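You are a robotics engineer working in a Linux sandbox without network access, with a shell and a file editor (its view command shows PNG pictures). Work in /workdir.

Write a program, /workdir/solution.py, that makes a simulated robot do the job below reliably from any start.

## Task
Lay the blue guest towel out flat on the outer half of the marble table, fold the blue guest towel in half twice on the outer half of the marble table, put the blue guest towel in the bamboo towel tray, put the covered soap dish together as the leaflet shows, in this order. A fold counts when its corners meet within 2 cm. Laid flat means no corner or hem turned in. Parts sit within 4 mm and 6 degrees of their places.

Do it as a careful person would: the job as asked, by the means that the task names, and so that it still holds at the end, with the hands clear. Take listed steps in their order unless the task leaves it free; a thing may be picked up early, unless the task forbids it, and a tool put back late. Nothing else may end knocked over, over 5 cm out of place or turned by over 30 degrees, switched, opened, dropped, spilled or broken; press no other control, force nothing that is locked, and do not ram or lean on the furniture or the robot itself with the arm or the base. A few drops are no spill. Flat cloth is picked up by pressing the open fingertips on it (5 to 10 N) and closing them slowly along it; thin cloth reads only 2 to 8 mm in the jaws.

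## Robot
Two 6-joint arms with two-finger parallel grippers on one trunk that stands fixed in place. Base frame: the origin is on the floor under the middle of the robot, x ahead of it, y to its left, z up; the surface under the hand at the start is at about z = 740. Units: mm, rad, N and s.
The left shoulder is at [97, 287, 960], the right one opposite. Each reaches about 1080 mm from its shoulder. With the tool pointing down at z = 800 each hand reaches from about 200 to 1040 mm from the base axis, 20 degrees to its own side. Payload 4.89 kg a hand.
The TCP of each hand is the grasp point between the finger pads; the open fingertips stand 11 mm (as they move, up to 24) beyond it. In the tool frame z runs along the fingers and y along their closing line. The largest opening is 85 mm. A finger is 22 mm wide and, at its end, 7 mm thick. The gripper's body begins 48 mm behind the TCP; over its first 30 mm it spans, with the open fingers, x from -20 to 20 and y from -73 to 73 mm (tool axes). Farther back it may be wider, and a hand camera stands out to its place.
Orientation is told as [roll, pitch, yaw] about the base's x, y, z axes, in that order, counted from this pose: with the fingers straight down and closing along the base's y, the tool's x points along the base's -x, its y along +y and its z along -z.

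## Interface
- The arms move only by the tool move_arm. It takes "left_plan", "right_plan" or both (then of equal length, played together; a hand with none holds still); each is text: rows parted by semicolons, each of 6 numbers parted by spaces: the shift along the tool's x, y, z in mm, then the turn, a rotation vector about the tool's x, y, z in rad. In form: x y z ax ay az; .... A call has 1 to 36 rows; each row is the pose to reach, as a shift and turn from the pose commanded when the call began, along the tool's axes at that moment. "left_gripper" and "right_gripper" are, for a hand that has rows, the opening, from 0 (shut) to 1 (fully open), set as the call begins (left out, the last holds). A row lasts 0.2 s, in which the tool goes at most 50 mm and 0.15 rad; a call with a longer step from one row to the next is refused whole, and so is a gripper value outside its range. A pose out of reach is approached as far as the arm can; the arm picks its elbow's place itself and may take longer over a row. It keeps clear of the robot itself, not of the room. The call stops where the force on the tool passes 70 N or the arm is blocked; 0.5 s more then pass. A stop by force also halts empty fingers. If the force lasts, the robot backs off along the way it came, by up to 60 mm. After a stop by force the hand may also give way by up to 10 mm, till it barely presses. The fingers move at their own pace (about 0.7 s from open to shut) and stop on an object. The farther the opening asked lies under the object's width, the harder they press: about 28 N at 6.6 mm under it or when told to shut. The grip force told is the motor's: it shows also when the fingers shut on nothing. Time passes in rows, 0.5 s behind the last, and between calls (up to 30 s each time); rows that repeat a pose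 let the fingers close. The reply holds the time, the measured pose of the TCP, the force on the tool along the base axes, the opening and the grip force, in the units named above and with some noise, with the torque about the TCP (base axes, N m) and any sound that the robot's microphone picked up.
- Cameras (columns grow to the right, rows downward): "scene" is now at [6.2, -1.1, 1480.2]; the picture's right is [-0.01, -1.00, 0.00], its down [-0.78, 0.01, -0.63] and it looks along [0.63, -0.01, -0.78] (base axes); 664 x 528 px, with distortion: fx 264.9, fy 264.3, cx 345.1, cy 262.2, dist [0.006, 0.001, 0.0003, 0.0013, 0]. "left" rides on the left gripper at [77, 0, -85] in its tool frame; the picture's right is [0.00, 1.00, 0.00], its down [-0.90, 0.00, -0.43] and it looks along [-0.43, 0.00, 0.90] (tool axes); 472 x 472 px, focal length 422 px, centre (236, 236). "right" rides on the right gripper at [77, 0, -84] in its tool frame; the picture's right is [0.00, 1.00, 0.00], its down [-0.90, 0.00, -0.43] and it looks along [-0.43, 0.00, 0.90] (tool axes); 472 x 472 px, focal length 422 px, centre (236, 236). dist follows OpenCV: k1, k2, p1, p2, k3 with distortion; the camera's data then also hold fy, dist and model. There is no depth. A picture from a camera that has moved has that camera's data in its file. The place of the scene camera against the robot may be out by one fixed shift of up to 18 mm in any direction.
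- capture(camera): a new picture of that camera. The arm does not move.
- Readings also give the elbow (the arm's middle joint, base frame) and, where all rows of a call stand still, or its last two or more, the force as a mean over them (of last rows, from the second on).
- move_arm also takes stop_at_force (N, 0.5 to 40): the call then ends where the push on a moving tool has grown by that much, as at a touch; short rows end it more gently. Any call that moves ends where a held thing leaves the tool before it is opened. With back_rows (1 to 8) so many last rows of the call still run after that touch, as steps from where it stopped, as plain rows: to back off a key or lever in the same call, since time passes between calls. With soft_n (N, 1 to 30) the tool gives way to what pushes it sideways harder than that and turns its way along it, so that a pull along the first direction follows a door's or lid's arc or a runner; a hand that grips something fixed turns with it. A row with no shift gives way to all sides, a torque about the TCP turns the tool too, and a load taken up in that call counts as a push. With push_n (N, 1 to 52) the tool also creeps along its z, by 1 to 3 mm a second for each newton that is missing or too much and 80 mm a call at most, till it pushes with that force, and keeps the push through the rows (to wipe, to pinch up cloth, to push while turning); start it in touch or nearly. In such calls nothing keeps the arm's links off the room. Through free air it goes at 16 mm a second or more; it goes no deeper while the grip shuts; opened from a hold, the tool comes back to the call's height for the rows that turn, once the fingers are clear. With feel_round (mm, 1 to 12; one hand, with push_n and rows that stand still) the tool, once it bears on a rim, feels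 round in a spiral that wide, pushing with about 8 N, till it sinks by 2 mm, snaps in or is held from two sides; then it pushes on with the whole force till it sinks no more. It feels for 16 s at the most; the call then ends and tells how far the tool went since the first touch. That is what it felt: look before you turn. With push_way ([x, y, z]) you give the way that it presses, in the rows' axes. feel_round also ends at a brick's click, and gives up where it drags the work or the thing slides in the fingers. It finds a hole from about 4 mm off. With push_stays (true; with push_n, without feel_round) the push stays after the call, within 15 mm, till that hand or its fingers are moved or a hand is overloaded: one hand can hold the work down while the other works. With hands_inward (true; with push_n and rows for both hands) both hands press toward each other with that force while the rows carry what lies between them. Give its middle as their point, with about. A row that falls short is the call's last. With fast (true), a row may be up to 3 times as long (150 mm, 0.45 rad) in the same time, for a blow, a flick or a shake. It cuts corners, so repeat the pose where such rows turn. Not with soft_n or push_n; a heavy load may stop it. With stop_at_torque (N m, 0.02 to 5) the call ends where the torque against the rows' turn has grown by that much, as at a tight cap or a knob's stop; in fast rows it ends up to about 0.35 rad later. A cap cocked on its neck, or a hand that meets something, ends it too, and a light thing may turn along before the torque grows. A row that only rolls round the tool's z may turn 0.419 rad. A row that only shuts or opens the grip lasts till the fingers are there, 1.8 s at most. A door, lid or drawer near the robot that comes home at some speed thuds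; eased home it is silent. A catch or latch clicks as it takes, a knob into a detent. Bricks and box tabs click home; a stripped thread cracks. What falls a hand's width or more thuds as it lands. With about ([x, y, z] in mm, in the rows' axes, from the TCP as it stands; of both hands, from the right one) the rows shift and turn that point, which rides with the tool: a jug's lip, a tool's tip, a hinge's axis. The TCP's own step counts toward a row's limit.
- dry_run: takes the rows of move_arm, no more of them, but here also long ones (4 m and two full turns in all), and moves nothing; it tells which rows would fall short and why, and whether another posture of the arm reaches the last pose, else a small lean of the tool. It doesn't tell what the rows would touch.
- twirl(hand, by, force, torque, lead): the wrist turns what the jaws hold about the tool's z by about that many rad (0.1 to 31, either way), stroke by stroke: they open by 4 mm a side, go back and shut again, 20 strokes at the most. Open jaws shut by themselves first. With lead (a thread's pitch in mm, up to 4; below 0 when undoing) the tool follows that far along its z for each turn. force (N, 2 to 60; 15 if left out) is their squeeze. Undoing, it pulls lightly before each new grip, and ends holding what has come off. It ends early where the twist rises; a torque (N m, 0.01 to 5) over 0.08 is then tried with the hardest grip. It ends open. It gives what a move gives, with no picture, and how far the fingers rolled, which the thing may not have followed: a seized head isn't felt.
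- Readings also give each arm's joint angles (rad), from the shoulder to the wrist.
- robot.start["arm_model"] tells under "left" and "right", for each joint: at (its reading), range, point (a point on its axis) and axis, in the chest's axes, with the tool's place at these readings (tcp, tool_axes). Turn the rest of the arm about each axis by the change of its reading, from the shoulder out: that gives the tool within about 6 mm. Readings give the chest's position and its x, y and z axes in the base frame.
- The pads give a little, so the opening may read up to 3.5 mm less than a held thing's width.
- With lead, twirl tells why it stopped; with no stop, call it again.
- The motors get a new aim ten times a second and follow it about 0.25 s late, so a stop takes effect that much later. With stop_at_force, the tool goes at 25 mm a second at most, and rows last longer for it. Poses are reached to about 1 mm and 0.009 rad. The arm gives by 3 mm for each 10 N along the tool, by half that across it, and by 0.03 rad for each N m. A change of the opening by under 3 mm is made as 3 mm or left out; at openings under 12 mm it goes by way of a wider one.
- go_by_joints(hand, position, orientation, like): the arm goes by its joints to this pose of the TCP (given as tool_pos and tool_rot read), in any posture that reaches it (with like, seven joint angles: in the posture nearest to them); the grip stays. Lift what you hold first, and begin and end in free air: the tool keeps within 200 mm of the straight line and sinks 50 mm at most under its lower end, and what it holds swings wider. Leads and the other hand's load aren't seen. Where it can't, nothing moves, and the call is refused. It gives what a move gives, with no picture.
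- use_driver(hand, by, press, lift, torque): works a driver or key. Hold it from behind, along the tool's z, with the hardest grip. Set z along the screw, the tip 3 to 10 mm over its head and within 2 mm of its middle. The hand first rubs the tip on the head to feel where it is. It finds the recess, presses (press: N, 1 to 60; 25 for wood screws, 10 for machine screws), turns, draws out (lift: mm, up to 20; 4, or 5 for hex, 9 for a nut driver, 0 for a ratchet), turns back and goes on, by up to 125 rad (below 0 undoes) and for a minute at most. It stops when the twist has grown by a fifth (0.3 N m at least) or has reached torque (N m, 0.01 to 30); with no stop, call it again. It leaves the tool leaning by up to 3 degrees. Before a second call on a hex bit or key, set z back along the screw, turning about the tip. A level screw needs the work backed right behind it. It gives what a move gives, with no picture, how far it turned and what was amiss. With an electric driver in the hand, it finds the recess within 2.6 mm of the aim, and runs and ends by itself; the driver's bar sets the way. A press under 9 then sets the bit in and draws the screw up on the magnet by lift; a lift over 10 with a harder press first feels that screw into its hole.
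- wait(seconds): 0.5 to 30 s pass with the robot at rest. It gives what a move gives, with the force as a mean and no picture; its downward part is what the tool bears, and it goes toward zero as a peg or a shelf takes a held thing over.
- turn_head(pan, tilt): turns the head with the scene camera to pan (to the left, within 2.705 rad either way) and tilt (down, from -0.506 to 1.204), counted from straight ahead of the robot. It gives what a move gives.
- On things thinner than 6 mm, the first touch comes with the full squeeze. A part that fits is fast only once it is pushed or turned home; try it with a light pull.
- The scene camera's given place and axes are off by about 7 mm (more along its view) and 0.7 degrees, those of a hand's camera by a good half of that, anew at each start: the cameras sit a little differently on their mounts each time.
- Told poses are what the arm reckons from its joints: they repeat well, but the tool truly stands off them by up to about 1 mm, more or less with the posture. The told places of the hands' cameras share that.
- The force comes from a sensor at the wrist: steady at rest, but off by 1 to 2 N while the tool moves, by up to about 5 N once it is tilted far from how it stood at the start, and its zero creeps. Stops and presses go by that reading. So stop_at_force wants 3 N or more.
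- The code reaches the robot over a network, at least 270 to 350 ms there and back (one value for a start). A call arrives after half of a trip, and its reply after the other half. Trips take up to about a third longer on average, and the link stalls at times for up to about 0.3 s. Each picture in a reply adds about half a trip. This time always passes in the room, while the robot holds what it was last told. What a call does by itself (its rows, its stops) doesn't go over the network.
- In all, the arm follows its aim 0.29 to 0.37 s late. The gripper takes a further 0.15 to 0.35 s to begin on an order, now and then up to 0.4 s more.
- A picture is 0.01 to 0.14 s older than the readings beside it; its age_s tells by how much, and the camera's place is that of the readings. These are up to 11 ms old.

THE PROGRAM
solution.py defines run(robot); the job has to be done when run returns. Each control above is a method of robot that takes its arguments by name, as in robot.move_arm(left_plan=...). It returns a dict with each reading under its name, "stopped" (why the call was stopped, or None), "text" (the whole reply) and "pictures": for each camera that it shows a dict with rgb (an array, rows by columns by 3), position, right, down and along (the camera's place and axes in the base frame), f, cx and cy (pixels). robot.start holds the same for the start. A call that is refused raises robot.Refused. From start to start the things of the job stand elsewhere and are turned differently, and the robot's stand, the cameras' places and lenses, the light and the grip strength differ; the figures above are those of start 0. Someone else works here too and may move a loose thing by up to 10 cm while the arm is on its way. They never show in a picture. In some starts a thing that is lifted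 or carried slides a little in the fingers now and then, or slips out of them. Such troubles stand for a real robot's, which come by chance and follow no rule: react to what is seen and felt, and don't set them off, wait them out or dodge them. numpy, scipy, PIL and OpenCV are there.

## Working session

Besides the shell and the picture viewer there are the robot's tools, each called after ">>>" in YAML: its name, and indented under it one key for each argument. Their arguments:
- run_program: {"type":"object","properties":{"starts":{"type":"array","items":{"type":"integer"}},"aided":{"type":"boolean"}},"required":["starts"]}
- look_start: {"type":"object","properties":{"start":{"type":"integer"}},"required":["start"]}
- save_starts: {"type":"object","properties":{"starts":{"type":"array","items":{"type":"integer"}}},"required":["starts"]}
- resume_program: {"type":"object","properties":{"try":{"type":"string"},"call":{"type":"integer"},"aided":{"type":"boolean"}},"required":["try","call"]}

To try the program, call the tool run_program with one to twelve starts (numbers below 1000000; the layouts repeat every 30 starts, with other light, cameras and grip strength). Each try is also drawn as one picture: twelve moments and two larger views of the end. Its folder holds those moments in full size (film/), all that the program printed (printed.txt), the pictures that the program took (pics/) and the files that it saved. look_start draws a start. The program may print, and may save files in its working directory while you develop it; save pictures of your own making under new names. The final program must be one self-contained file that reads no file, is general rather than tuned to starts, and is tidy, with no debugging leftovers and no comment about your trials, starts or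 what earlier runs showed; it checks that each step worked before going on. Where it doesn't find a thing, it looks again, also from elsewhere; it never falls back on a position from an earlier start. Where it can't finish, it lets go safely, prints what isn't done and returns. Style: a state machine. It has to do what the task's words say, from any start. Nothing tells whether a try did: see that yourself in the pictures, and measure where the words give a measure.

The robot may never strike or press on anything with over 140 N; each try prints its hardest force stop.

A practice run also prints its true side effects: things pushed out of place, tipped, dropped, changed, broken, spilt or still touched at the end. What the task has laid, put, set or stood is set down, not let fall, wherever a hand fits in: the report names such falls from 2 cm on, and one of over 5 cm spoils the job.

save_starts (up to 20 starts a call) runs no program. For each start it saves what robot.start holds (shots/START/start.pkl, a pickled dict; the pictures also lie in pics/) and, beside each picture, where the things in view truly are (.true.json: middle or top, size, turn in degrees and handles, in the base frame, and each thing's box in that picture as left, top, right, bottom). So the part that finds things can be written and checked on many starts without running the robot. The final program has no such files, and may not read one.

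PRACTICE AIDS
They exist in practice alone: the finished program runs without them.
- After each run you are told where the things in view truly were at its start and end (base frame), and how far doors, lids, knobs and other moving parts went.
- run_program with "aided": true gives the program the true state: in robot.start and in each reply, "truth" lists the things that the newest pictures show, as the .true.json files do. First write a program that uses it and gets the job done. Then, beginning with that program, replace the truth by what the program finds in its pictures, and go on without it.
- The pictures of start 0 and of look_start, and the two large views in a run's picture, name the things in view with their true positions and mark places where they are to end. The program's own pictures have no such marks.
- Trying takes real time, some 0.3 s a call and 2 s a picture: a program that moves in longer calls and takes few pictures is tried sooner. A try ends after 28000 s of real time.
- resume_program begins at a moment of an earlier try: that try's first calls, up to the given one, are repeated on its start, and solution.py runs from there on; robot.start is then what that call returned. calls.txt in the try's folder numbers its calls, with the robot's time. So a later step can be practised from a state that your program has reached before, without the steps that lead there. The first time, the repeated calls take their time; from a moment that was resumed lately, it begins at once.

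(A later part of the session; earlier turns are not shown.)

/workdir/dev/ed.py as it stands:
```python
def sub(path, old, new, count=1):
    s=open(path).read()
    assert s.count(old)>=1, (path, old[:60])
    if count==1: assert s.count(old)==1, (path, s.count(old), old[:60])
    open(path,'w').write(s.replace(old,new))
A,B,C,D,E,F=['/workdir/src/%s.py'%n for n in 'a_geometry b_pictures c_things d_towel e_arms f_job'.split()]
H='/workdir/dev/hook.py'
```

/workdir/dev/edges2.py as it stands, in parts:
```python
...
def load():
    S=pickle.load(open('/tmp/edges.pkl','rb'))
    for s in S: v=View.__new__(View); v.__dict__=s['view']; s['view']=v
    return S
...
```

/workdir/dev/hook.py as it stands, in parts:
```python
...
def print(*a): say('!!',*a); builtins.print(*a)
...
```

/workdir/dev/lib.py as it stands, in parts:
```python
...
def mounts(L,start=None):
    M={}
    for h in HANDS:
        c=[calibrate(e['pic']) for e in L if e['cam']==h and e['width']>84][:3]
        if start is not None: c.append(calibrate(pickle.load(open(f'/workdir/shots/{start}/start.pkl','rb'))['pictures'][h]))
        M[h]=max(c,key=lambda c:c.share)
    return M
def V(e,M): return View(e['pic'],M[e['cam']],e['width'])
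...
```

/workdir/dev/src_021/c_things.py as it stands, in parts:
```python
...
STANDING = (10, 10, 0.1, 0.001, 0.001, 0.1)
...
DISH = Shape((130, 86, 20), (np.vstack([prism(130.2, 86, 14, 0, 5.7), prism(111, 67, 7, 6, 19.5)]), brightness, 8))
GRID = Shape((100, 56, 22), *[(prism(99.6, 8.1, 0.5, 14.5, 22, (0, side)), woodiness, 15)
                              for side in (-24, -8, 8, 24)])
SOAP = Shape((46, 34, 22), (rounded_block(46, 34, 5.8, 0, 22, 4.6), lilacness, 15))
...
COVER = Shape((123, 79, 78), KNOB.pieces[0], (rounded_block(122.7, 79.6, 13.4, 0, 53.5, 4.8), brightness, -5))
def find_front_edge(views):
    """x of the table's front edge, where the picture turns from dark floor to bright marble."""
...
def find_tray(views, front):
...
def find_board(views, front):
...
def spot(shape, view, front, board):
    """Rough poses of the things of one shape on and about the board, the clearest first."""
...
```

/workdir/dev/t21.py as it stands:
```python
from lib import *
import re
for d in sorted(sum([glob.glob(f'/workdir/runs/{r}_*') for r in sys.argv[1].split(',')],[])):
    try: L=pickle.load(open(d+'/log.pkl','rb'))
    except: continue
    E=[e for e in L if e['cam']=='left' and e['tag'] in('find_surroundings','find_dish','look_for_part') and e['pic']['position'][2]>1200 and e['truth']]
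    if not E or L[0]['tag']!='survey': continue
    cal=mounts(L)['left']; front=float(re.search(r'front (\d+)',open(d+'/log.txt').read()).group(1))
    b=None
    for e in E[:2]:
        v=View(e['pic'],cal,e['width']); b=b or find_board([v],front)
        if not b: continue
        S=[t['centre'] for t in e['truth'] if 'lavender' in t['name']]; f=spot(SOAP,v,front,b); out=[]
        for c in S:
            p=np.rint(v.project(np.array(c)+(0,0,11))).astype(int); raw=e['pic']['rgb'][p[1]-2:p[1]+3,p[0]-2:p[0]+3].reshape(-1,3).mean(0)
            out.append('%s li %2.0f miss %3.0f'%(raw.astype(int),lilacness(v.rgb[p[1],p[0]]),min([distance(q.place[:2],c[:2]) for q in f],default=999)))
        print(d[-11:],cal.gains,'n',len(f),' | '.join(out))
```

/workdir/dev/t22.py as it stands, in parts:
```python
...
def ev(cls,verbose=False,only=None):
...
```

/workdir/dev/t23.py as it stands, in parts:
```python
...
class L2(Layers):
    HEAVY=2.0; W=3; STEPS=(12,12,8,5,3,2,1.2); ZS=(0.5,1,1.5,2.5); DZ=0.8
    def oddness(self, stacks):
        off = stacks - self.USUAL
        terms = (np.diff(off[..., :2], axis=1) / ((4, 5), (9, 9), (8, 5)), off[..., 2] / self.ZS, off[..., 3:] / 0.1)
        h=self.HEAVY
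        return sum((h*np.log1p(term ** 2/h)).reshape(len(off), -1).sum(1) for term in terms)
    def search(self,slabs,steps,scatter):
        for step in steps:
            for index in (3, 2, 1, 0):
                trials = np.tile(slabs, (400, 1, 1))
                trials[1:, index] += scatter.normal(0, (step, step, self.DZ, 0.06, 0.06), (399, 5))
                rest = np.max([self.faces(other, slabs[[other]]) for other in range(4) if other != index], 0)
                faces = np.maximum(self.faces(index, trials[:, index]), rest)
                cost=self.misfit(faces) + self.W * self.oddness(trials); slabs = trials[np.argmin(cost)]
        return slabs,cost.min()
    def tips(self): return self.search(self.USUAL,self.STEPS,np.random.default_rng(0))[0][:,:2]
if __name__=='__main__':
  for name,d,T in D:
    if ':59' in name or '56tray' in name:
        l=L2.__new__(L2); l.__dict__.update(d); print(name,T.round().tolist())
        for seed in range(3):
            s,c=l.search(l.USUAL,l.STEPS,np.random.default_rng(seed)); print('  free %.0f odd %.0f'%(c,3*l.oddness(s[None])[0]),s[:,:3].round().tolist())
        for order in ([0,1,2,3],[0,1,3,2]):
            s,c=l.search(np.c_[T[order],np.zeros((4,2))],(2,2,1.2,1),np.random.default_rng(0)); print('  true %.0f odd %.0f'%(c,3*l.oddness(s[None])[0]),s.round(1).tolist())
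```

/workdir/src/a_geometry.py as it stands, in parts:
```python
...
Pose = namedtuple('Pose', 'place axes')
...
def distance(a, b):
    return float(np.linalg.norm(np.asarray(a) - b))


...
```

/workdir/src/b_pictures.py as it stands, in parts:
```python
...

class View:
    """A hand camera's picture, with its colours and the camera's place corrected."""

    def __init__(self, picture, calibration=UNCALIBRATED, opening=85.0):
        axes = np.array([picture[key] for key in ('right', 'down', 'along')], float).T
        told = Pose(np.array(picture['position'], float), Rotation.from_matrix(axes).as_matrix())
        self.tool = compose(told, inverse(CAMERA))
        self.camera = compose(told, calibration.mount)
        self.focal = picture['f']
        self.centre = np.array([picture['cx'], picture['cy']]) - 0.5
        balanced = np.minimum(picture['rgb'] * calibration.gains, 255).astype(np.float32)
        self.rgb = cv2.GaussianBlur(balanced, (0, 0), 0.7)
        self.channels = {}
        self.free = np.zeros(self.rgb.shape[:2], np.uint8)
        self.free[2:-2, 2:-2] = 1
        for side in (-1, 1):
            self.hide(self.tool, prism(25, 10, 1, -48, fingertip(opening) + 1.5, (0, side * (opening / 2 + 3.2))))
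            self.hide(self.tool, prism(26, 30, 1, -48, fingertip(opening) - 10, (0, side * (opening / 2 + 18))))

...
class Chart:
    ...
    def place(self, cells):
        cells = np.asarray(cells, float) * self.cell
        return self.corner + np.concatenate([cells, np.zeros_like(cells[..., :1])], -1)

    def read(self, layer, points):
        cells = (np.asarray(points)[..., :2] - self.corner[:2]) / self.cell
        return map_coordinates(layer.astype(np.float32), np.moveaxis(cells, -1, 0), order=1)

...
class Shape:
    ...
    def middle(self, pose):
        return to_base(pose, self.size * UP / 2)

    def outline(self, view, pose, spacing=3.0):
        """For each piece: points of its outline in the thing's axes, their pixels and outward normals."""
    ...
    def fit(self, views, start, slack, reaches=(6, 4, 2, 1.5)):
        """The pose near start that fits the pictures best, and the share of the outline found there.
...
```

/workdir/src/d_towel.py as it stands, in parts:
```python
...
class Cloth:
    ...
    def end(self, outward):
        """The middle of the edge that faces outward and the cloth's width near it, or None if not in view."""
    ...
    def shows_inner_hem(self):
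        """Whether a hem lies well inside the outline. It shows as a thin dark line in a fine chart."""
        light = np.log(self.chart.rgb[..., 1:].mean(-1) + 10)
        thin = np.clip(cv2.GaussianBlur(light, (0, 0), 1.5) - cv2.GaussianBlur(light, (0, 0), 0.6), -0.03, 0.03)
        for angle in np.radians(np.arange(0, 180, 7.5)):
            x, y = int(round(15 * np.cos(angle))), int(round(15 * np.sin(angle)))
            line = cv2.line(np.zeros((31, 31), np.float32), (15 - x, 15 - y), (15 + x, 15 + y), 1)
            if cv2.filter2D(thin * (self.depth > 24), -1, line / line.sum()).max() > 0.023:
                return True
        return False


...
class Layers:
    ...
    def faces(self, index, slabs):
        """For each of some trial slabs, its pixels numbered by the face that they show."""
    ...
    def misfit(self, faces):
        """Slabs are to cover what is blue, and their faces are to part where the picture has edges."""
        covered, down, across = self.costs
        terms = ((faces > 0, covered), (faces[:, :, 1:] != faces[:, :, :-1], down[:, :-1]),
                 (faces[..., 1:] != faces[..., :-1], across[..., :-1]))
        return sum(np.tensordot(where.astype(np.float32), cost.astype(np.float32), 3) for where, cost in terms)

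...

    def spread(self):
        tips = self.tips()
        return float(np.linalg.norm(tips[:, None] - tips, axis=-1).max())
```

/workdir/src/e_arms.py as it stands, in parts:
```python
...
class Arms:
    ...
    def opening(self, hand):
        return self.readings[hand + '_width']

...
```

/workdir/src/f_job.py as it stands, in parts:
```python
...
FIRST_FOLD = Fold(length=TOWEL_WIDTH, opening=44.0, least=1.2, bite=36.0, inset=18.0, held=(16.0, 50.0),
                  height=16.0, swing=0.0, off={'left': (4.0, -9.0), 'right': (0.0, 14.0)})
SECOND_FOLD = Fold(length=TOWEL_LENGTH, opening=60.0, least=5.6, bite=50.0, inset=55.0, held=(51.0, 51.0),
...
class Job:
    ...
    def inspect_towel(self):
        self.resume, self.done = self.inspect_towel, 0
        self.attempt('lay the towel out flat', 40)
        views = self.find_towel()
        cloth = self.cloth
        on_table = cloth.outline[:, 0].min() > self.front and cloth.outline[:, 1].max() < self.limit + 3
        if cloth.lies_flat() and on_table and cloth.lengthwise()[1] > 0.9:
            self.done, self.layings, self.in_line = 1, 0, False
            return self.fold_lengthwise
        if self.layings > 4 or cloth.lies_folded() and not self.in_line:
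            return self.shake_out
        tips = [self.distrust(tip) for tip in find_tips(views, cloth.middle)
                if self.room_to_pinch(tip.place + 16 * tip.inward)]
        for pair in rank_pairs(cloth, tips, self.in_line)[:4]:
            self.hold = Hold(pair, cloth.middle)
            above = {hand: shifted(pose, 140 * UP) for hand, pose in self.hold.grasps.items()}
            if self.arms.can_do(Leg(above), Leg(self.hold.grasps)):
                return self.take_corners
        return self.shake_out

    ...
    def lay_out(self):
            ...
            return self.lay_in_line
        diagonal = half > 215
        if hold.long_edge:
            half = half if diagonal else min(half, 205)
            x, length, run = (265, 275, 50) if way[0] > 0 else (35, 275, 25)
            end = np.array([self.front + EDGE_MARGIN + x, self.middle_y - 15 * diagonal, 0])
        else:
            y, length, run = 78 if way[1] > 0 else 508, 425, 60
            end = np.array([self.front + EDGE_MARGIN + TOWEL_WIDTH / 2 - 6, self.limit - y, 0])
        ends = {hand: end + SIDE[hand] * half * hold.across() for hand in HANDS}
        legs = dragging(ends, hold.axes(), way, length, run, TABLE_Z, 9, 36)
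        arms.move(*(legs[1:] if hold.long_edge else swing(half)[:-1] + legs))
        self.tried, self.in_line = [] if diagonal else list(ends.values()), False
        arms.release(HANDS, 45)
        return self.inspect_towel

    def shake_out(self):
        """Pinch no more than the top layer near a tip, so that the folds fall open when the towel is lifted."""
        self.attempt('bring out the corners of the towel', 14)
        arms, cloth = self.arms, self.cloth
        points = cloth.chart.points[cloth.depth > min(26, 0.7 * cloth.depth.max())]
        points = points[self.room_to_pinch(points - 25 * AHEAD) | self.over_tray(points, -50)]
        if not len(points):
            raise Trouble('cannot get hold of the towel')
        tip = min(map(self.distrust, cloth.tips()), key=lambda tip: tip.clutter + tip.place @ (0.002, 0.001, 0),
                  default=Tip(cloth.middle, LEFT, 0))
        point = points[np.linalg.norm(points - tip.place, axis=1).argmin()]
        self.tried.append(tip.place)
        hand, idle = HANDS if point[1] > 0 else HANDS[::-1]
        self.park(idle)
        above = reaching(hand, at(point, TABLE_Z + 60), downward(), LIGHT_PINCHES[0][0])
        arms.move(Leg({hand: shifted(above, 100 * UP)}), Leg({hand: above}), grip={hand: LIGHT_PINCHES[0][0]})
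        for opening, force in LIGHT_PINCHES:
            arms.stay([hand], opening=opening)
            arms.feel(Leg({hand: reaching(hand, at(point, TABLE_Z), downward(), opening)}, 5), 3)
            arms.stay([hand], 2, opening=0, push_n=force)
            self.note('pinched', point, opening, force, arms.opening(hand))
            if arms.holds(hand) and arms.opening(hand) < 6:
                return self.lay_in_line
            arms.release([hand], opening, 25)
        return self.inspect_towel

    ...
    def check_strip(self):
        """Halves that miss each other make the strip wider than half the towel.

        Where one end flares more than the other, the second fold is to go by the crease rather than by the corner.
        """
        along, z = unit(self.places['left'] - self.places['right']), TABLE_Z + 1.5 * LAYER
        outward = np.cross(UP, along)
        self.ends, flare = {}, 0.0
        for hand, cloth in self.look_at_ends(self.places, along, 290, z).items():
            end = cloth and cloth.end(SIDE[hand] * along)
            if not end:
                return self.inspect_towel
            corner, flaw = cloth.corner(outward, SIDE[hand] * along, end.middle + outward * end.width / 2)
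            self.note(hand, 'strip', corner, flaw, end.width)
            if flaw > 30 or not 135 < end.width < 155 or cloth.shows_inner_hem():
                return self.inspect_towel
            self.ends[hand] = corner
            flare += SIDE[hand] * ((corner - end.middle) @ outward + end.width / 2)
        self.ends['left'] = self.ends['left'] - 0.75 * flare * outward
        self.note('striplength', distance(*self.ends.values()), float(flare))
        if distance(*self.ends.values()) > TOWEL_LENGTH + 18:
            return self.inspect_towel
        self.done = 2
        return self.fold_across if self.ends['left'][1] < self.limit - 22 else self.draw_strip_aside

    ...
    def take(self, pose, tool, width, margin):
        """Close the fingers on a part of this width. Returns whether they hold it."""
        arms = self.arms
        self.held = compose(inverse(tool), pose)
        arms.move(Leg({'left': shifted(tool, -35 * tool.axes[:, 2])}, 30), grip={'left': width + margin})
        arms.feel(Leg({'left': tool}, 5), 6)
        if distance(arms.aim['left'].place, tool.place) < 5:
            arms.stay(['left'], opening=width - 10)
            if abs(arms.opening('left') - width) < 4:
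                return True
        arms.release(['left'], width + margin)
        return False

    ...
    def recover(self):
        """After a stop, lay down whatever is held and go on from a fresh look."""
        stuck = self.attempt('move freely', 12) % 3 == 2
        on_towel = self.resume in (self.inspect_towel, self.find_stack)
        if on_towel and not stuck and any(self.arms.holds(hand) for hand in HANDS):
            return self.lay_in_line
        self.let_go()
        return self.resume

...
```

```bash
cd /workdir/dev && cat > t26.py <<'E'
from t23 import *
def multi(n,**kw):
    class L3(L2):
        def tips(self):
            r=np.random.default_rng(0); s=min((self.search(self.USUAL,(10,10,5,2.5),r) for _ in range(n)),key=lambda x:x[1])[0]
            return self.search(s,(6,3,2,1.2),r)[0][:,:2]
    for k,v in kw.items(): setattr(L3,k,v)
    return L3
v=sys.argv[1]
if v=='a': print('multi3 quad'); ev(multi(3,HEAVY=1e3))
if v=='b': print('multi3 heavy'); ev(multi(3,HEAVY=2.))
E
(OMP_NUM_THREADS=1 OPENBLAS_NUM_THREADS=1 python3 t26.py a > /tmp/a.txt 2>&1 &) ; (OMP_NUM_THREADS=1 OPENBLAS_NUM_THREADS=1 python3 t26.py b > /tmp/b.txt 2>&1 &) ; sleep 3
cd /workdir && python3 - <<'E'
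import sys; sys.path.insert(0,'/workdir/dev')
from ed import *
sub(B,"""        balanced = np.minimum(picture['rgb'] * calibration.gains, 255).astype(np.float32)
        self.rgb = cv2.GaussianBlur(balanced, (0, 0), 0.7)
""","""        self.rgb = cv2.GaussianBlur(balanced(picture['rgb'].astype(np.float32), calibration.gains), (0, 0), 0.7)
""")
sub(B,'''class View:
''','''def balanced(rgb, gains):
    """The picture with its colour cast taken out. In glare, what is left of a lilac tint is kept and deepened."""
    red, green, blue = np.moveaxis(rgb, -1, 0)
    tint = np.clip(np.minimum(red, blue) - green - 2, 0, 20) * (blue > 240)
    rgb = np.minimum(rgb * gains, 255).astype(np.float32)
    rgb[..., 1] = np.minimum(rgb[..., 1], 255 - 2.5 * tint)
    return rgb


class View:
''')
sub(D,"thin * (self.depth > 24), -1, line / line.sum()).max() > 0.023","thin * (self.depth > 20), -1, line / line.sum()).max() > 0.021")
sub(F,"not 135 < end.width < 155","not 135 < end.width < 150")
sub(F,"'left': (4.0, -9.0)","'left': (5.5, -9.0)")
sub(F,"TOWEL_WIDTH / 2 - 6, self.limit - y","TOWEL_WIDTH / 2 + 5, self.limit - y")
sub(F,"cloth.outline[:, 0].min() > self.front and","cloth.outline[:, 0].min() > self.front - 4 and")
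sub(F,"'lay the towel out flat', 40)","'lay the towel out flat', 64)")
sub(F,"'bring out the corners of the towel', 14)","'bring out the corners of the towel', 22)")
sub(F,"'move freely', 12)","'move freely', 18)")
sub(F,"if abs(arms.opening('left') - width) < 4:","if -4 < arms.opening('left') - width < 5.5:")
E
cd dev; python3 t21.py 029,025 | grep -v 'li 4.*li 4\|li 3[5-9].*li 4\|li 4.*li 3[5-9]'
```

```text
025_start30 [1.42 1.06 1.  ] n 2 [ 71  79 124] li 40 miss   4 | [186 213 254] li 20 miss   3
025_start36 [1.   1.1  1.26] n 2 [195 162 207] li 38 miss   1 | [221 183 232] li 27 miss   1
025_start38 [1.   1.06 1.24] n 2 [172 148 182] li 38 miss   1 | [212 179 222] li 34 miss   2
025_start41 [1.   1.1  1.35] n 2 [114  92 116] li 42 miss   3 | [220 185 219] li 26 miss   2
025_start54 [1.   1.04 1.19] n 2 [103  86 115] li 41 miss   2 | [216 187 238] li 31 miss   2
025_start55 [1.   1.06 1.3 ] n 2 [235 199 249] li 29 miss   3 | [246 213 254] li 33 miss   1
025_start56 [1.   1.02 1.15] n 2 [75 63 87] li 39 miss   1 | [174 153 199] li 39 miss   1
029_start33 [1.   1.14 1.35] n 2 [209 167 214] li 33 miss   1 | [169 136 169] li 39 miss   1
029_start57 [1.   1.02 1.09] n 2 [169 150 201] li 36 miss   1 | [204 179 240] li 37 miss   0
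029_start59 [1.   1.12 1.33] n 2 [254 224 254] li 36 miss   2 | [254 241 254] li 19 miss   2
029_start59 [1.   1.12 1.33] n 2 [254 235 254] li 31 miss   4 | [255 240 254] li 22 miss   2
029_start60 [1.   1.13 1.39] n 2 [90 69 85] li 38 miss   1 | [229 188 225] li 21 miss   2
029_start60 [1.   1.13 1.39] n 2 [140 110 140] li 45 miss   1 | [228 191 223] li 16 miss   2
029_start61 [1.   1.17 1.43] n 2 [87 65 82] li 38 miss   0 | [192 151 181] li 37 miss   1
029_start61 [1.   1.17 1.43] n 2 [90 66 84] li 41 miss   1 | [226 181 213] li 21 miss   0
```

```bash
cd /workdir && python3 - <<'E'
import sys; sys.path.insert(0,'/workdir/dev')
from ed import *
sub(B,"0, 20) * (blue > 240)","0, 20)")
E
cd dev; cat > t27.py <<'E'
from lib import *
import re
K=float(sys.argv[2])
for d in sorted(sum([glob.glob(f'/workdir/runs/{r}*') for r in sys.argv[1].split(',')],[])):
    L=pickle.load(open(d+'/log.pkl','rb')); front=float(re.search(r'front (\d+)',open(d+'/log.txt').read()).group(1))
    for e in L[:12]+[e for e in L if e['tag']=='find_dish'][:1]: e['pic']=dict(e['pic'],rgb=np.clip(e['pic']['rgb']*K,0,255).astype(np.uint8))
    M=mounts(L); b=find_board([V(L[2],M)],front); tr=find_tray([V(L[3],M)],front); fe=find_front_edge([V(L[0],M),V(L[1],M)])
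    out=['front %s'%(fe and round(fe-front)),'board' if b else 'NOBOARD','tray' if tr else 'NOTRAY']
    for e in [L[2]]+[e for e in L if e['tag']=='find_dish'][:1] if b else []:
        v=V(e,M)
        for sh,nm in ((SOAP,'lavender guest soap'),(GRID,'bamboo drain grid'),(COVER,'china soap dish cover'),(DISH,'china soap dish')):
            if e is L[2] and sh in(COVER,DISH): continue
            f=spot(sh,v,front,b)
            out+=['%s%.0f'%(nm.split()[-1][0],min([distance(q.place[:2],t['centre'][:2]) for q in f],default=999)) for t in e['truth'] if t['name']==nm]
        out.append('|')
    print(d[-11:],K,*out,flush=True)
E
python3 t27.py 029 1.0; python3 t27.py 029 1.3; cat /tmp/a.txt /tmp/b.txt
```

```text
029_start33 1.0 front 0 board tray s1 s1 g3 | s1 s1 g3 c2 |
029_start51 1.0 front 0 board tray s1 s1 g2 | s0 s1 g1 c1 |
029_start57 1.0 front 0 board tray s1 s0 g2 | s2 s1 g2 c3 |
029_start58 1.0 front 0 board tray s1 s1 g2 | s1 s1 g2 c2 |
029_start59 1.0 front 2 board tray s2 s2 g3 | s3 s2 g3 c9 |
029_start60 1.0 front 0 board tray s1 s2 g1 | s1 s2 g1 c2 |
029_start61 1.0 front 0 board tray s0 s1 g2 | s1 s0 g2 c4 |
029_start62 1.0 front 0 board tray s2 s2 g2 | s1 s1 g2 c3 |
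029_start63 1.0 front 0 board tray s2 s2 g3 | s2 s2 g3 c2 |
029_start64 1.0 front 0 board tray s1 s0 g2 | s1 s1 g2 c1 |
029_start65 1.0 front 0 board tray s2 s1 g1 | s2 s2 g1 c4 |
029_start66 1.0 front 0 board tray s1 s2 g1 | s1 s2 g1 c2 |
029_start33 1.3 front 0 NOBOARD tray
029_start51 1.3 front 0 board tray s1 s1 g2 | s0 s0 g1 c1 |
029_start57 1.3 front 0 board tray s2 s1 g2 | s2 s1 g2 c6 |
029_start58 1.3 front 0 board tray s1 s1 g2 | s0 s1 g2 c3 |
029_start59 1.3 front 0 NOBOARD tray
029_start60 1.3 front 0 NOBOARD tray
029_start61 1.3 front 0 NOBOARD tray
029_start62 1.3 front 0 board tray s2 s2 g3 | s1 s1 g3 c5 |
029_start63 1.3 front 0 board tray s2 s2 g3 | s2 s2 g3 c3 |
029_start64 1.3 front 0 board tray s2 s1 g3 | s2 s1 g3 c6 |
029_start65 1.3 front 0 board tray s2 s1 g1 | s2 s1 g1 c4 |
029_start66 1.3 front -2 board tray s1 s2 g1 | s1 s2 g1 c3 |
multi3 quad
025:40F2    true 19.6 est 16.2  -0  -1,   1   2,   0   1,  -0  -1, |   2  15  3,   3  -1 11,   1   2 17,   8  18 29,
029:59F2    true 29.8 est 15.3   0  -0,   1   0,  -0  -3, -22  19, |  -1   3  3,  -4   2 12,  -1  19 18,  21  -2 22,
029:59tray  true 35.8 est 15.2  -0   6,   0  -6,   5 -20, -32  11, |  10  -1  3,   5   2  9,  -0  17 22,  31  -1 22,
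51 good: bias -0.3 sd 1.1 false alarms 1 missed 2 t 7.1
multi3 heavy
029:59F2    true 29.8 est 15.6   1   0,   1  -0,  -1  -3, -23  20, |  -1   3  3,  -4   2 12,  -1  19 18,  21  -2 22,
029:59tray  true 35.8 est 20.4   0  -0,  -0   0,   5 -12, -32  17, |  10  -1  3,   5   2  9,  -0  17 22,  31  -1 22,
51 good: bias -0.1 sd 0.9 false alarms 1 missed 1 t 7.0
```

```bash
cd /workdir && python3 - <<'E'
import sys,re; sys.path.insert(0,'/workdir/dev')
from ed import *
s=open(B).read(); a=s.index('def balanced'); b=s.index('class View:')
s=s[:a]+'''def balanced(rgb, gains):
    """The picture with its colour cast taken out. A channel that glare has cut off is filled in from the others."""
    cut_off = np.clip((rgb - 246) / 7, 0, 1)
    rgb = (rgb * gains).astype(np.float32)
    rgb[..., 1] += cut_off[..., 1] * (rgb.max(-1) - rgb[..., 1])
    return rgb + cut_off * np.maximum(rgb[..., 1:2] - rgb, 0)


'''+s[b:]; open(B,'w').write(s)
s=open(D).read(); a=s.index('    def oddness'); b=s.index('    def spread')
s=s[:a]+'''    def oddness(self, stacks):
        off = stacks - self.USUAL
        terms = (np.diff(off[..., :2], axis=1) / ((4, 5), (9, 9), (8, 5)), off[..., 2] / (0.5, 1, 1.5, 2.5),
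                 off[..., 3:] / 0.1)
        return sum(6 * np.log1p(term ** 2 / 2).reshape(len(off), -1).sum(1) for term in terms)

    def improved(self, slabs, steps, scatter):
        """The slabs after moving one at a time to the best of many trial places, and their cost."""
        for step in steps:
            for index in (3, 2, 1, 0):
                trials = np.tile(slabs, (400, 1, 1))
                trials[1:, index] += scatter.normal(0, (step, step, 0.8, 0.06, 0.06), (399, 5))
                rest = np.max([self.faces(other, slabs[[other]]) for other in range(4) if other != index], 0)
                costs = self.misfit(np.maximum(self.faces(index, trials[:, index]), rest)) + self.oddness(trials)
                slabs = trials[costs.argmin()]
        return slabs, costs.min()

    def tips(self):
        scatter = np.random.default_rng(0)
        slabs, _ = min((self.improved(self.USUAL, (10, 10, 5, 2.5), scatter) for _ in range(3)), key=lambda fit: fit[1])
        return self.improved(slabs, (6, 3, 2, 1.2), scatter)[0][:, :2]

'''+s[b:]; open(D,'w').write(s)
E
cd dev; cat > t28.py <<'E'
from lib import *
new=balanced; old=lambda rgb,g: np.minimum(rgb*g,255).astype(np.float32)
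SL={'DISH':(3,3,0.1,.001,.001,.03),'TRAY':STANDING}; TN={'DISH':'china soap dish','GRID':'bamboo drain grid','SOAP':'lavender guest soap','COVER':'china soap dish cover','TRAY':'bamboo towel tray'}
for K in (1,1.3):
  R={}
  for d in sorted(glob.glob('/workdir/runs/029_*')):
    L=pickle.load(open(d+'/log.pkl','rb')); M=mounts(L)
    for e in L:
        if 'fits' not in e or e['tag'] not in('fetch_part','find_dish','check_part'): continue
        nm,st,p,q,n=e['fits'][0]; sh=globals()[nm]; e2=dict(e,pic=dict(e['pic'],rgb=np.clip(e['pic']['rgb']*K,0,255).astype(np.uint8))); r=[]
        for f in (old,new):
            balanced=f; pose,s=sh.fit([V(e2,M)],Pose(*p),(10,10,.5,.01,.01,.2)); r+=[s,distance(sh.middle(pose)[:2],sh.middle(Pose(*p))[:2])]
        R.setdefault(nm,[]).append(r)
  for nm,A in R.items():
    A=np.array(A); print(K,nm,len(A),'share old',np.percentile(A[:,0],[0,10,50]),'new',np.percentile(A[:,2],[0,10,50]),'moved old',np.percentile(A[:,1],[50,90,100]),'new',np.percentile(A[:,3],[50,90,100]),flush=True)
E
export OMP_NUM_THREADS=1 OPENBLAS_NUM_THREADS=1; (python3 t28.py > /tmp/a.txt 2>&1 &); python3 t27.py 029 1.0; python3 t27.py 029 1.3;  python3 t27.py 029 1.5; cat /tmp/a.txt
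```

```text
029_start33 1.0 front 0 board tray s1 s1 g3 | s1 s1 g3 c1 |
029_start51 1.0 front 0 board tray s1 s1 g2 | s0 s1 g1 c1 |
029_start57 1.0 front 0 board tray s1 s0 g2 | s2 s1 g2 c3 |
029_start58 1.0 front 0 board tray s1 s1 g2 | s1 s1 g2 c3 |
029_start59 1.0 front 2 board tray s2 s2 g3 | s2 s2 g3 c8 |
029_start60 1.0 front 0 board tray s1 s2 g1 | s1 s2 g1 c13 |
029_start61 1.0 front 0 board tray s0 s1 g2 | s1 s0 g2 c3 |
029_start62 1.0 front 0 board tray s2 s2 g2 | s1 s1 g2 c3 |
029_start63 1.0 front 0 board tray s2 s2 g3 | s2 s2 g3 c2 |
029_start64 1.0 front 0 board tray s1 s0 g2 | s1 s1 g2 c1 |
029_start65 1.0 front 0 board tray s2 s1 g1 | s2 s2 g1 c4 |
029_start66 1.0 front 0 board tray s1 s2 g1 | s1 s2 g1 c2 |
029_start33 1.3 front 0 board tray s2 s2 g4 | s2 s2 g4 c4 |
029_start51 1.3 front 0 board tray s1 s1 g2 | s0 s1 g1 c1 |
029_start57 1.3 front 0 board tray s1 s1 g2 | s2 s1 g2 c5 |
029_start58 1.3 front 0 board tray s1 s1 g2 | s0 s1 g2 c2 |
029_start59 1.3 front 0 NOBOARD tray
029_start60 1.3 front 0 board tray s1 s1 g1 | s1 s1 g1 c16 |
029_start61 1.3 front 0 board tray s1 s1 g2 | s0 s1 g3 c3 |
029_start62 1.3 front 0 board tray s2 s2 g3 | s1 s2 g3 c3 |
029_start63 1.3 front 0 board tray s2 s2 g3 | s2 s2 g3 c1 |
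029_start64 1.3 front 0 board tray s1 s1 g3 | s2 s1 g3 c3 |
029_start65 1.3 front 0 board tray s2 s1 g1 | s2 s1 g1 c4 |
029_start66 1.3 front 0 board tray s1 s2 g1 | s2 s2 g1 c3 |
029_start33 1.5 front 0 board tray s2 s2 g4 | s2 s2 g4 c4 |
029_start51 1.5 front 0 board tray s1 s1 g2 | s0 s1 g2 c1 |
029_start57 1.5 front -2 board tray s3 s69 g3 | s3 s2 g3 c8 |
029_start58 1.5 front 0 board tray s1 s1 g2 | s0 s1 g2 c2 |
029_start59 1.5 front -2 NOBOARD tray
029_start60 1.5 front 0 NOBOARD NOTRAY
029_start61 1.5 front 0 board tray s1 s1 g2 | s0 s88 g3 c4 |
029_start62 1.5 front 0 board tray s2 s1 g3 | s1 s1 g3 c5 |
029_start63 1.5 front 0 board tray s2 s2 g4 | s2 s3 g3 c3 |
029_start64 1.5 front 0 board tray s2 s18 g3 | s2 s19 g3 c10 |
029_start65 1.5 front 0 board tray s3 s2 g1 | s3 s2 g1 c5 |
029_start66 1.5 front 0 board tray s2 s2 g1 | s2 s2 g1 c4 |
1 DISH 12 share old [0.98 0.99 1.  ] new [0.98 0.99 1.  ] moved old [0.27 0.37 0.38] new [0.27 0.37 0.38]
1 GRID 36 share old [0.47 0.67 0.77] new [0.47 0.67 0.77] moved old [0.12 0.22 0.48] new [0.12 0.22 0.48]
1 SOAP 116 share old [0.07 0.77 0.96] new [0.07 0.77 0.96] moved old [0.17 0.47 6.48] new [0.17 0.47 6.48]
1 COVER 36 share old [0.53 0.73 0.78] new [0.53 0.73 0.78] moved old [0.26 0.66 1.76] new [0.26 0.66 1.76]
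1.3 DISH 12 share old [0.98 1.   1.  ] new [0.98 1.   1.  ] moved old [0.27 0.38 0.38] new [0.27 0.38 0.38]
1.3 GRID 36 share old [0.46 0.64 0.76] new [0.46 0.64 0.76] moved old [0.11 0.26 0.51] new [0.11 0.26 0.51]
1.3 SOAP 116 share old [0.08 0.81 0.96] new [0.08 0.81 0.96] moved old [0.18 0.5  6.43] new [0.18 0.5  6.43]
1.3 COVER 36 share old [0.49 0.75 0.83] new [0.49 0.75 0.83] moved old [0.23 0.55 0.79] new [0.23 0.55 0.79]
```

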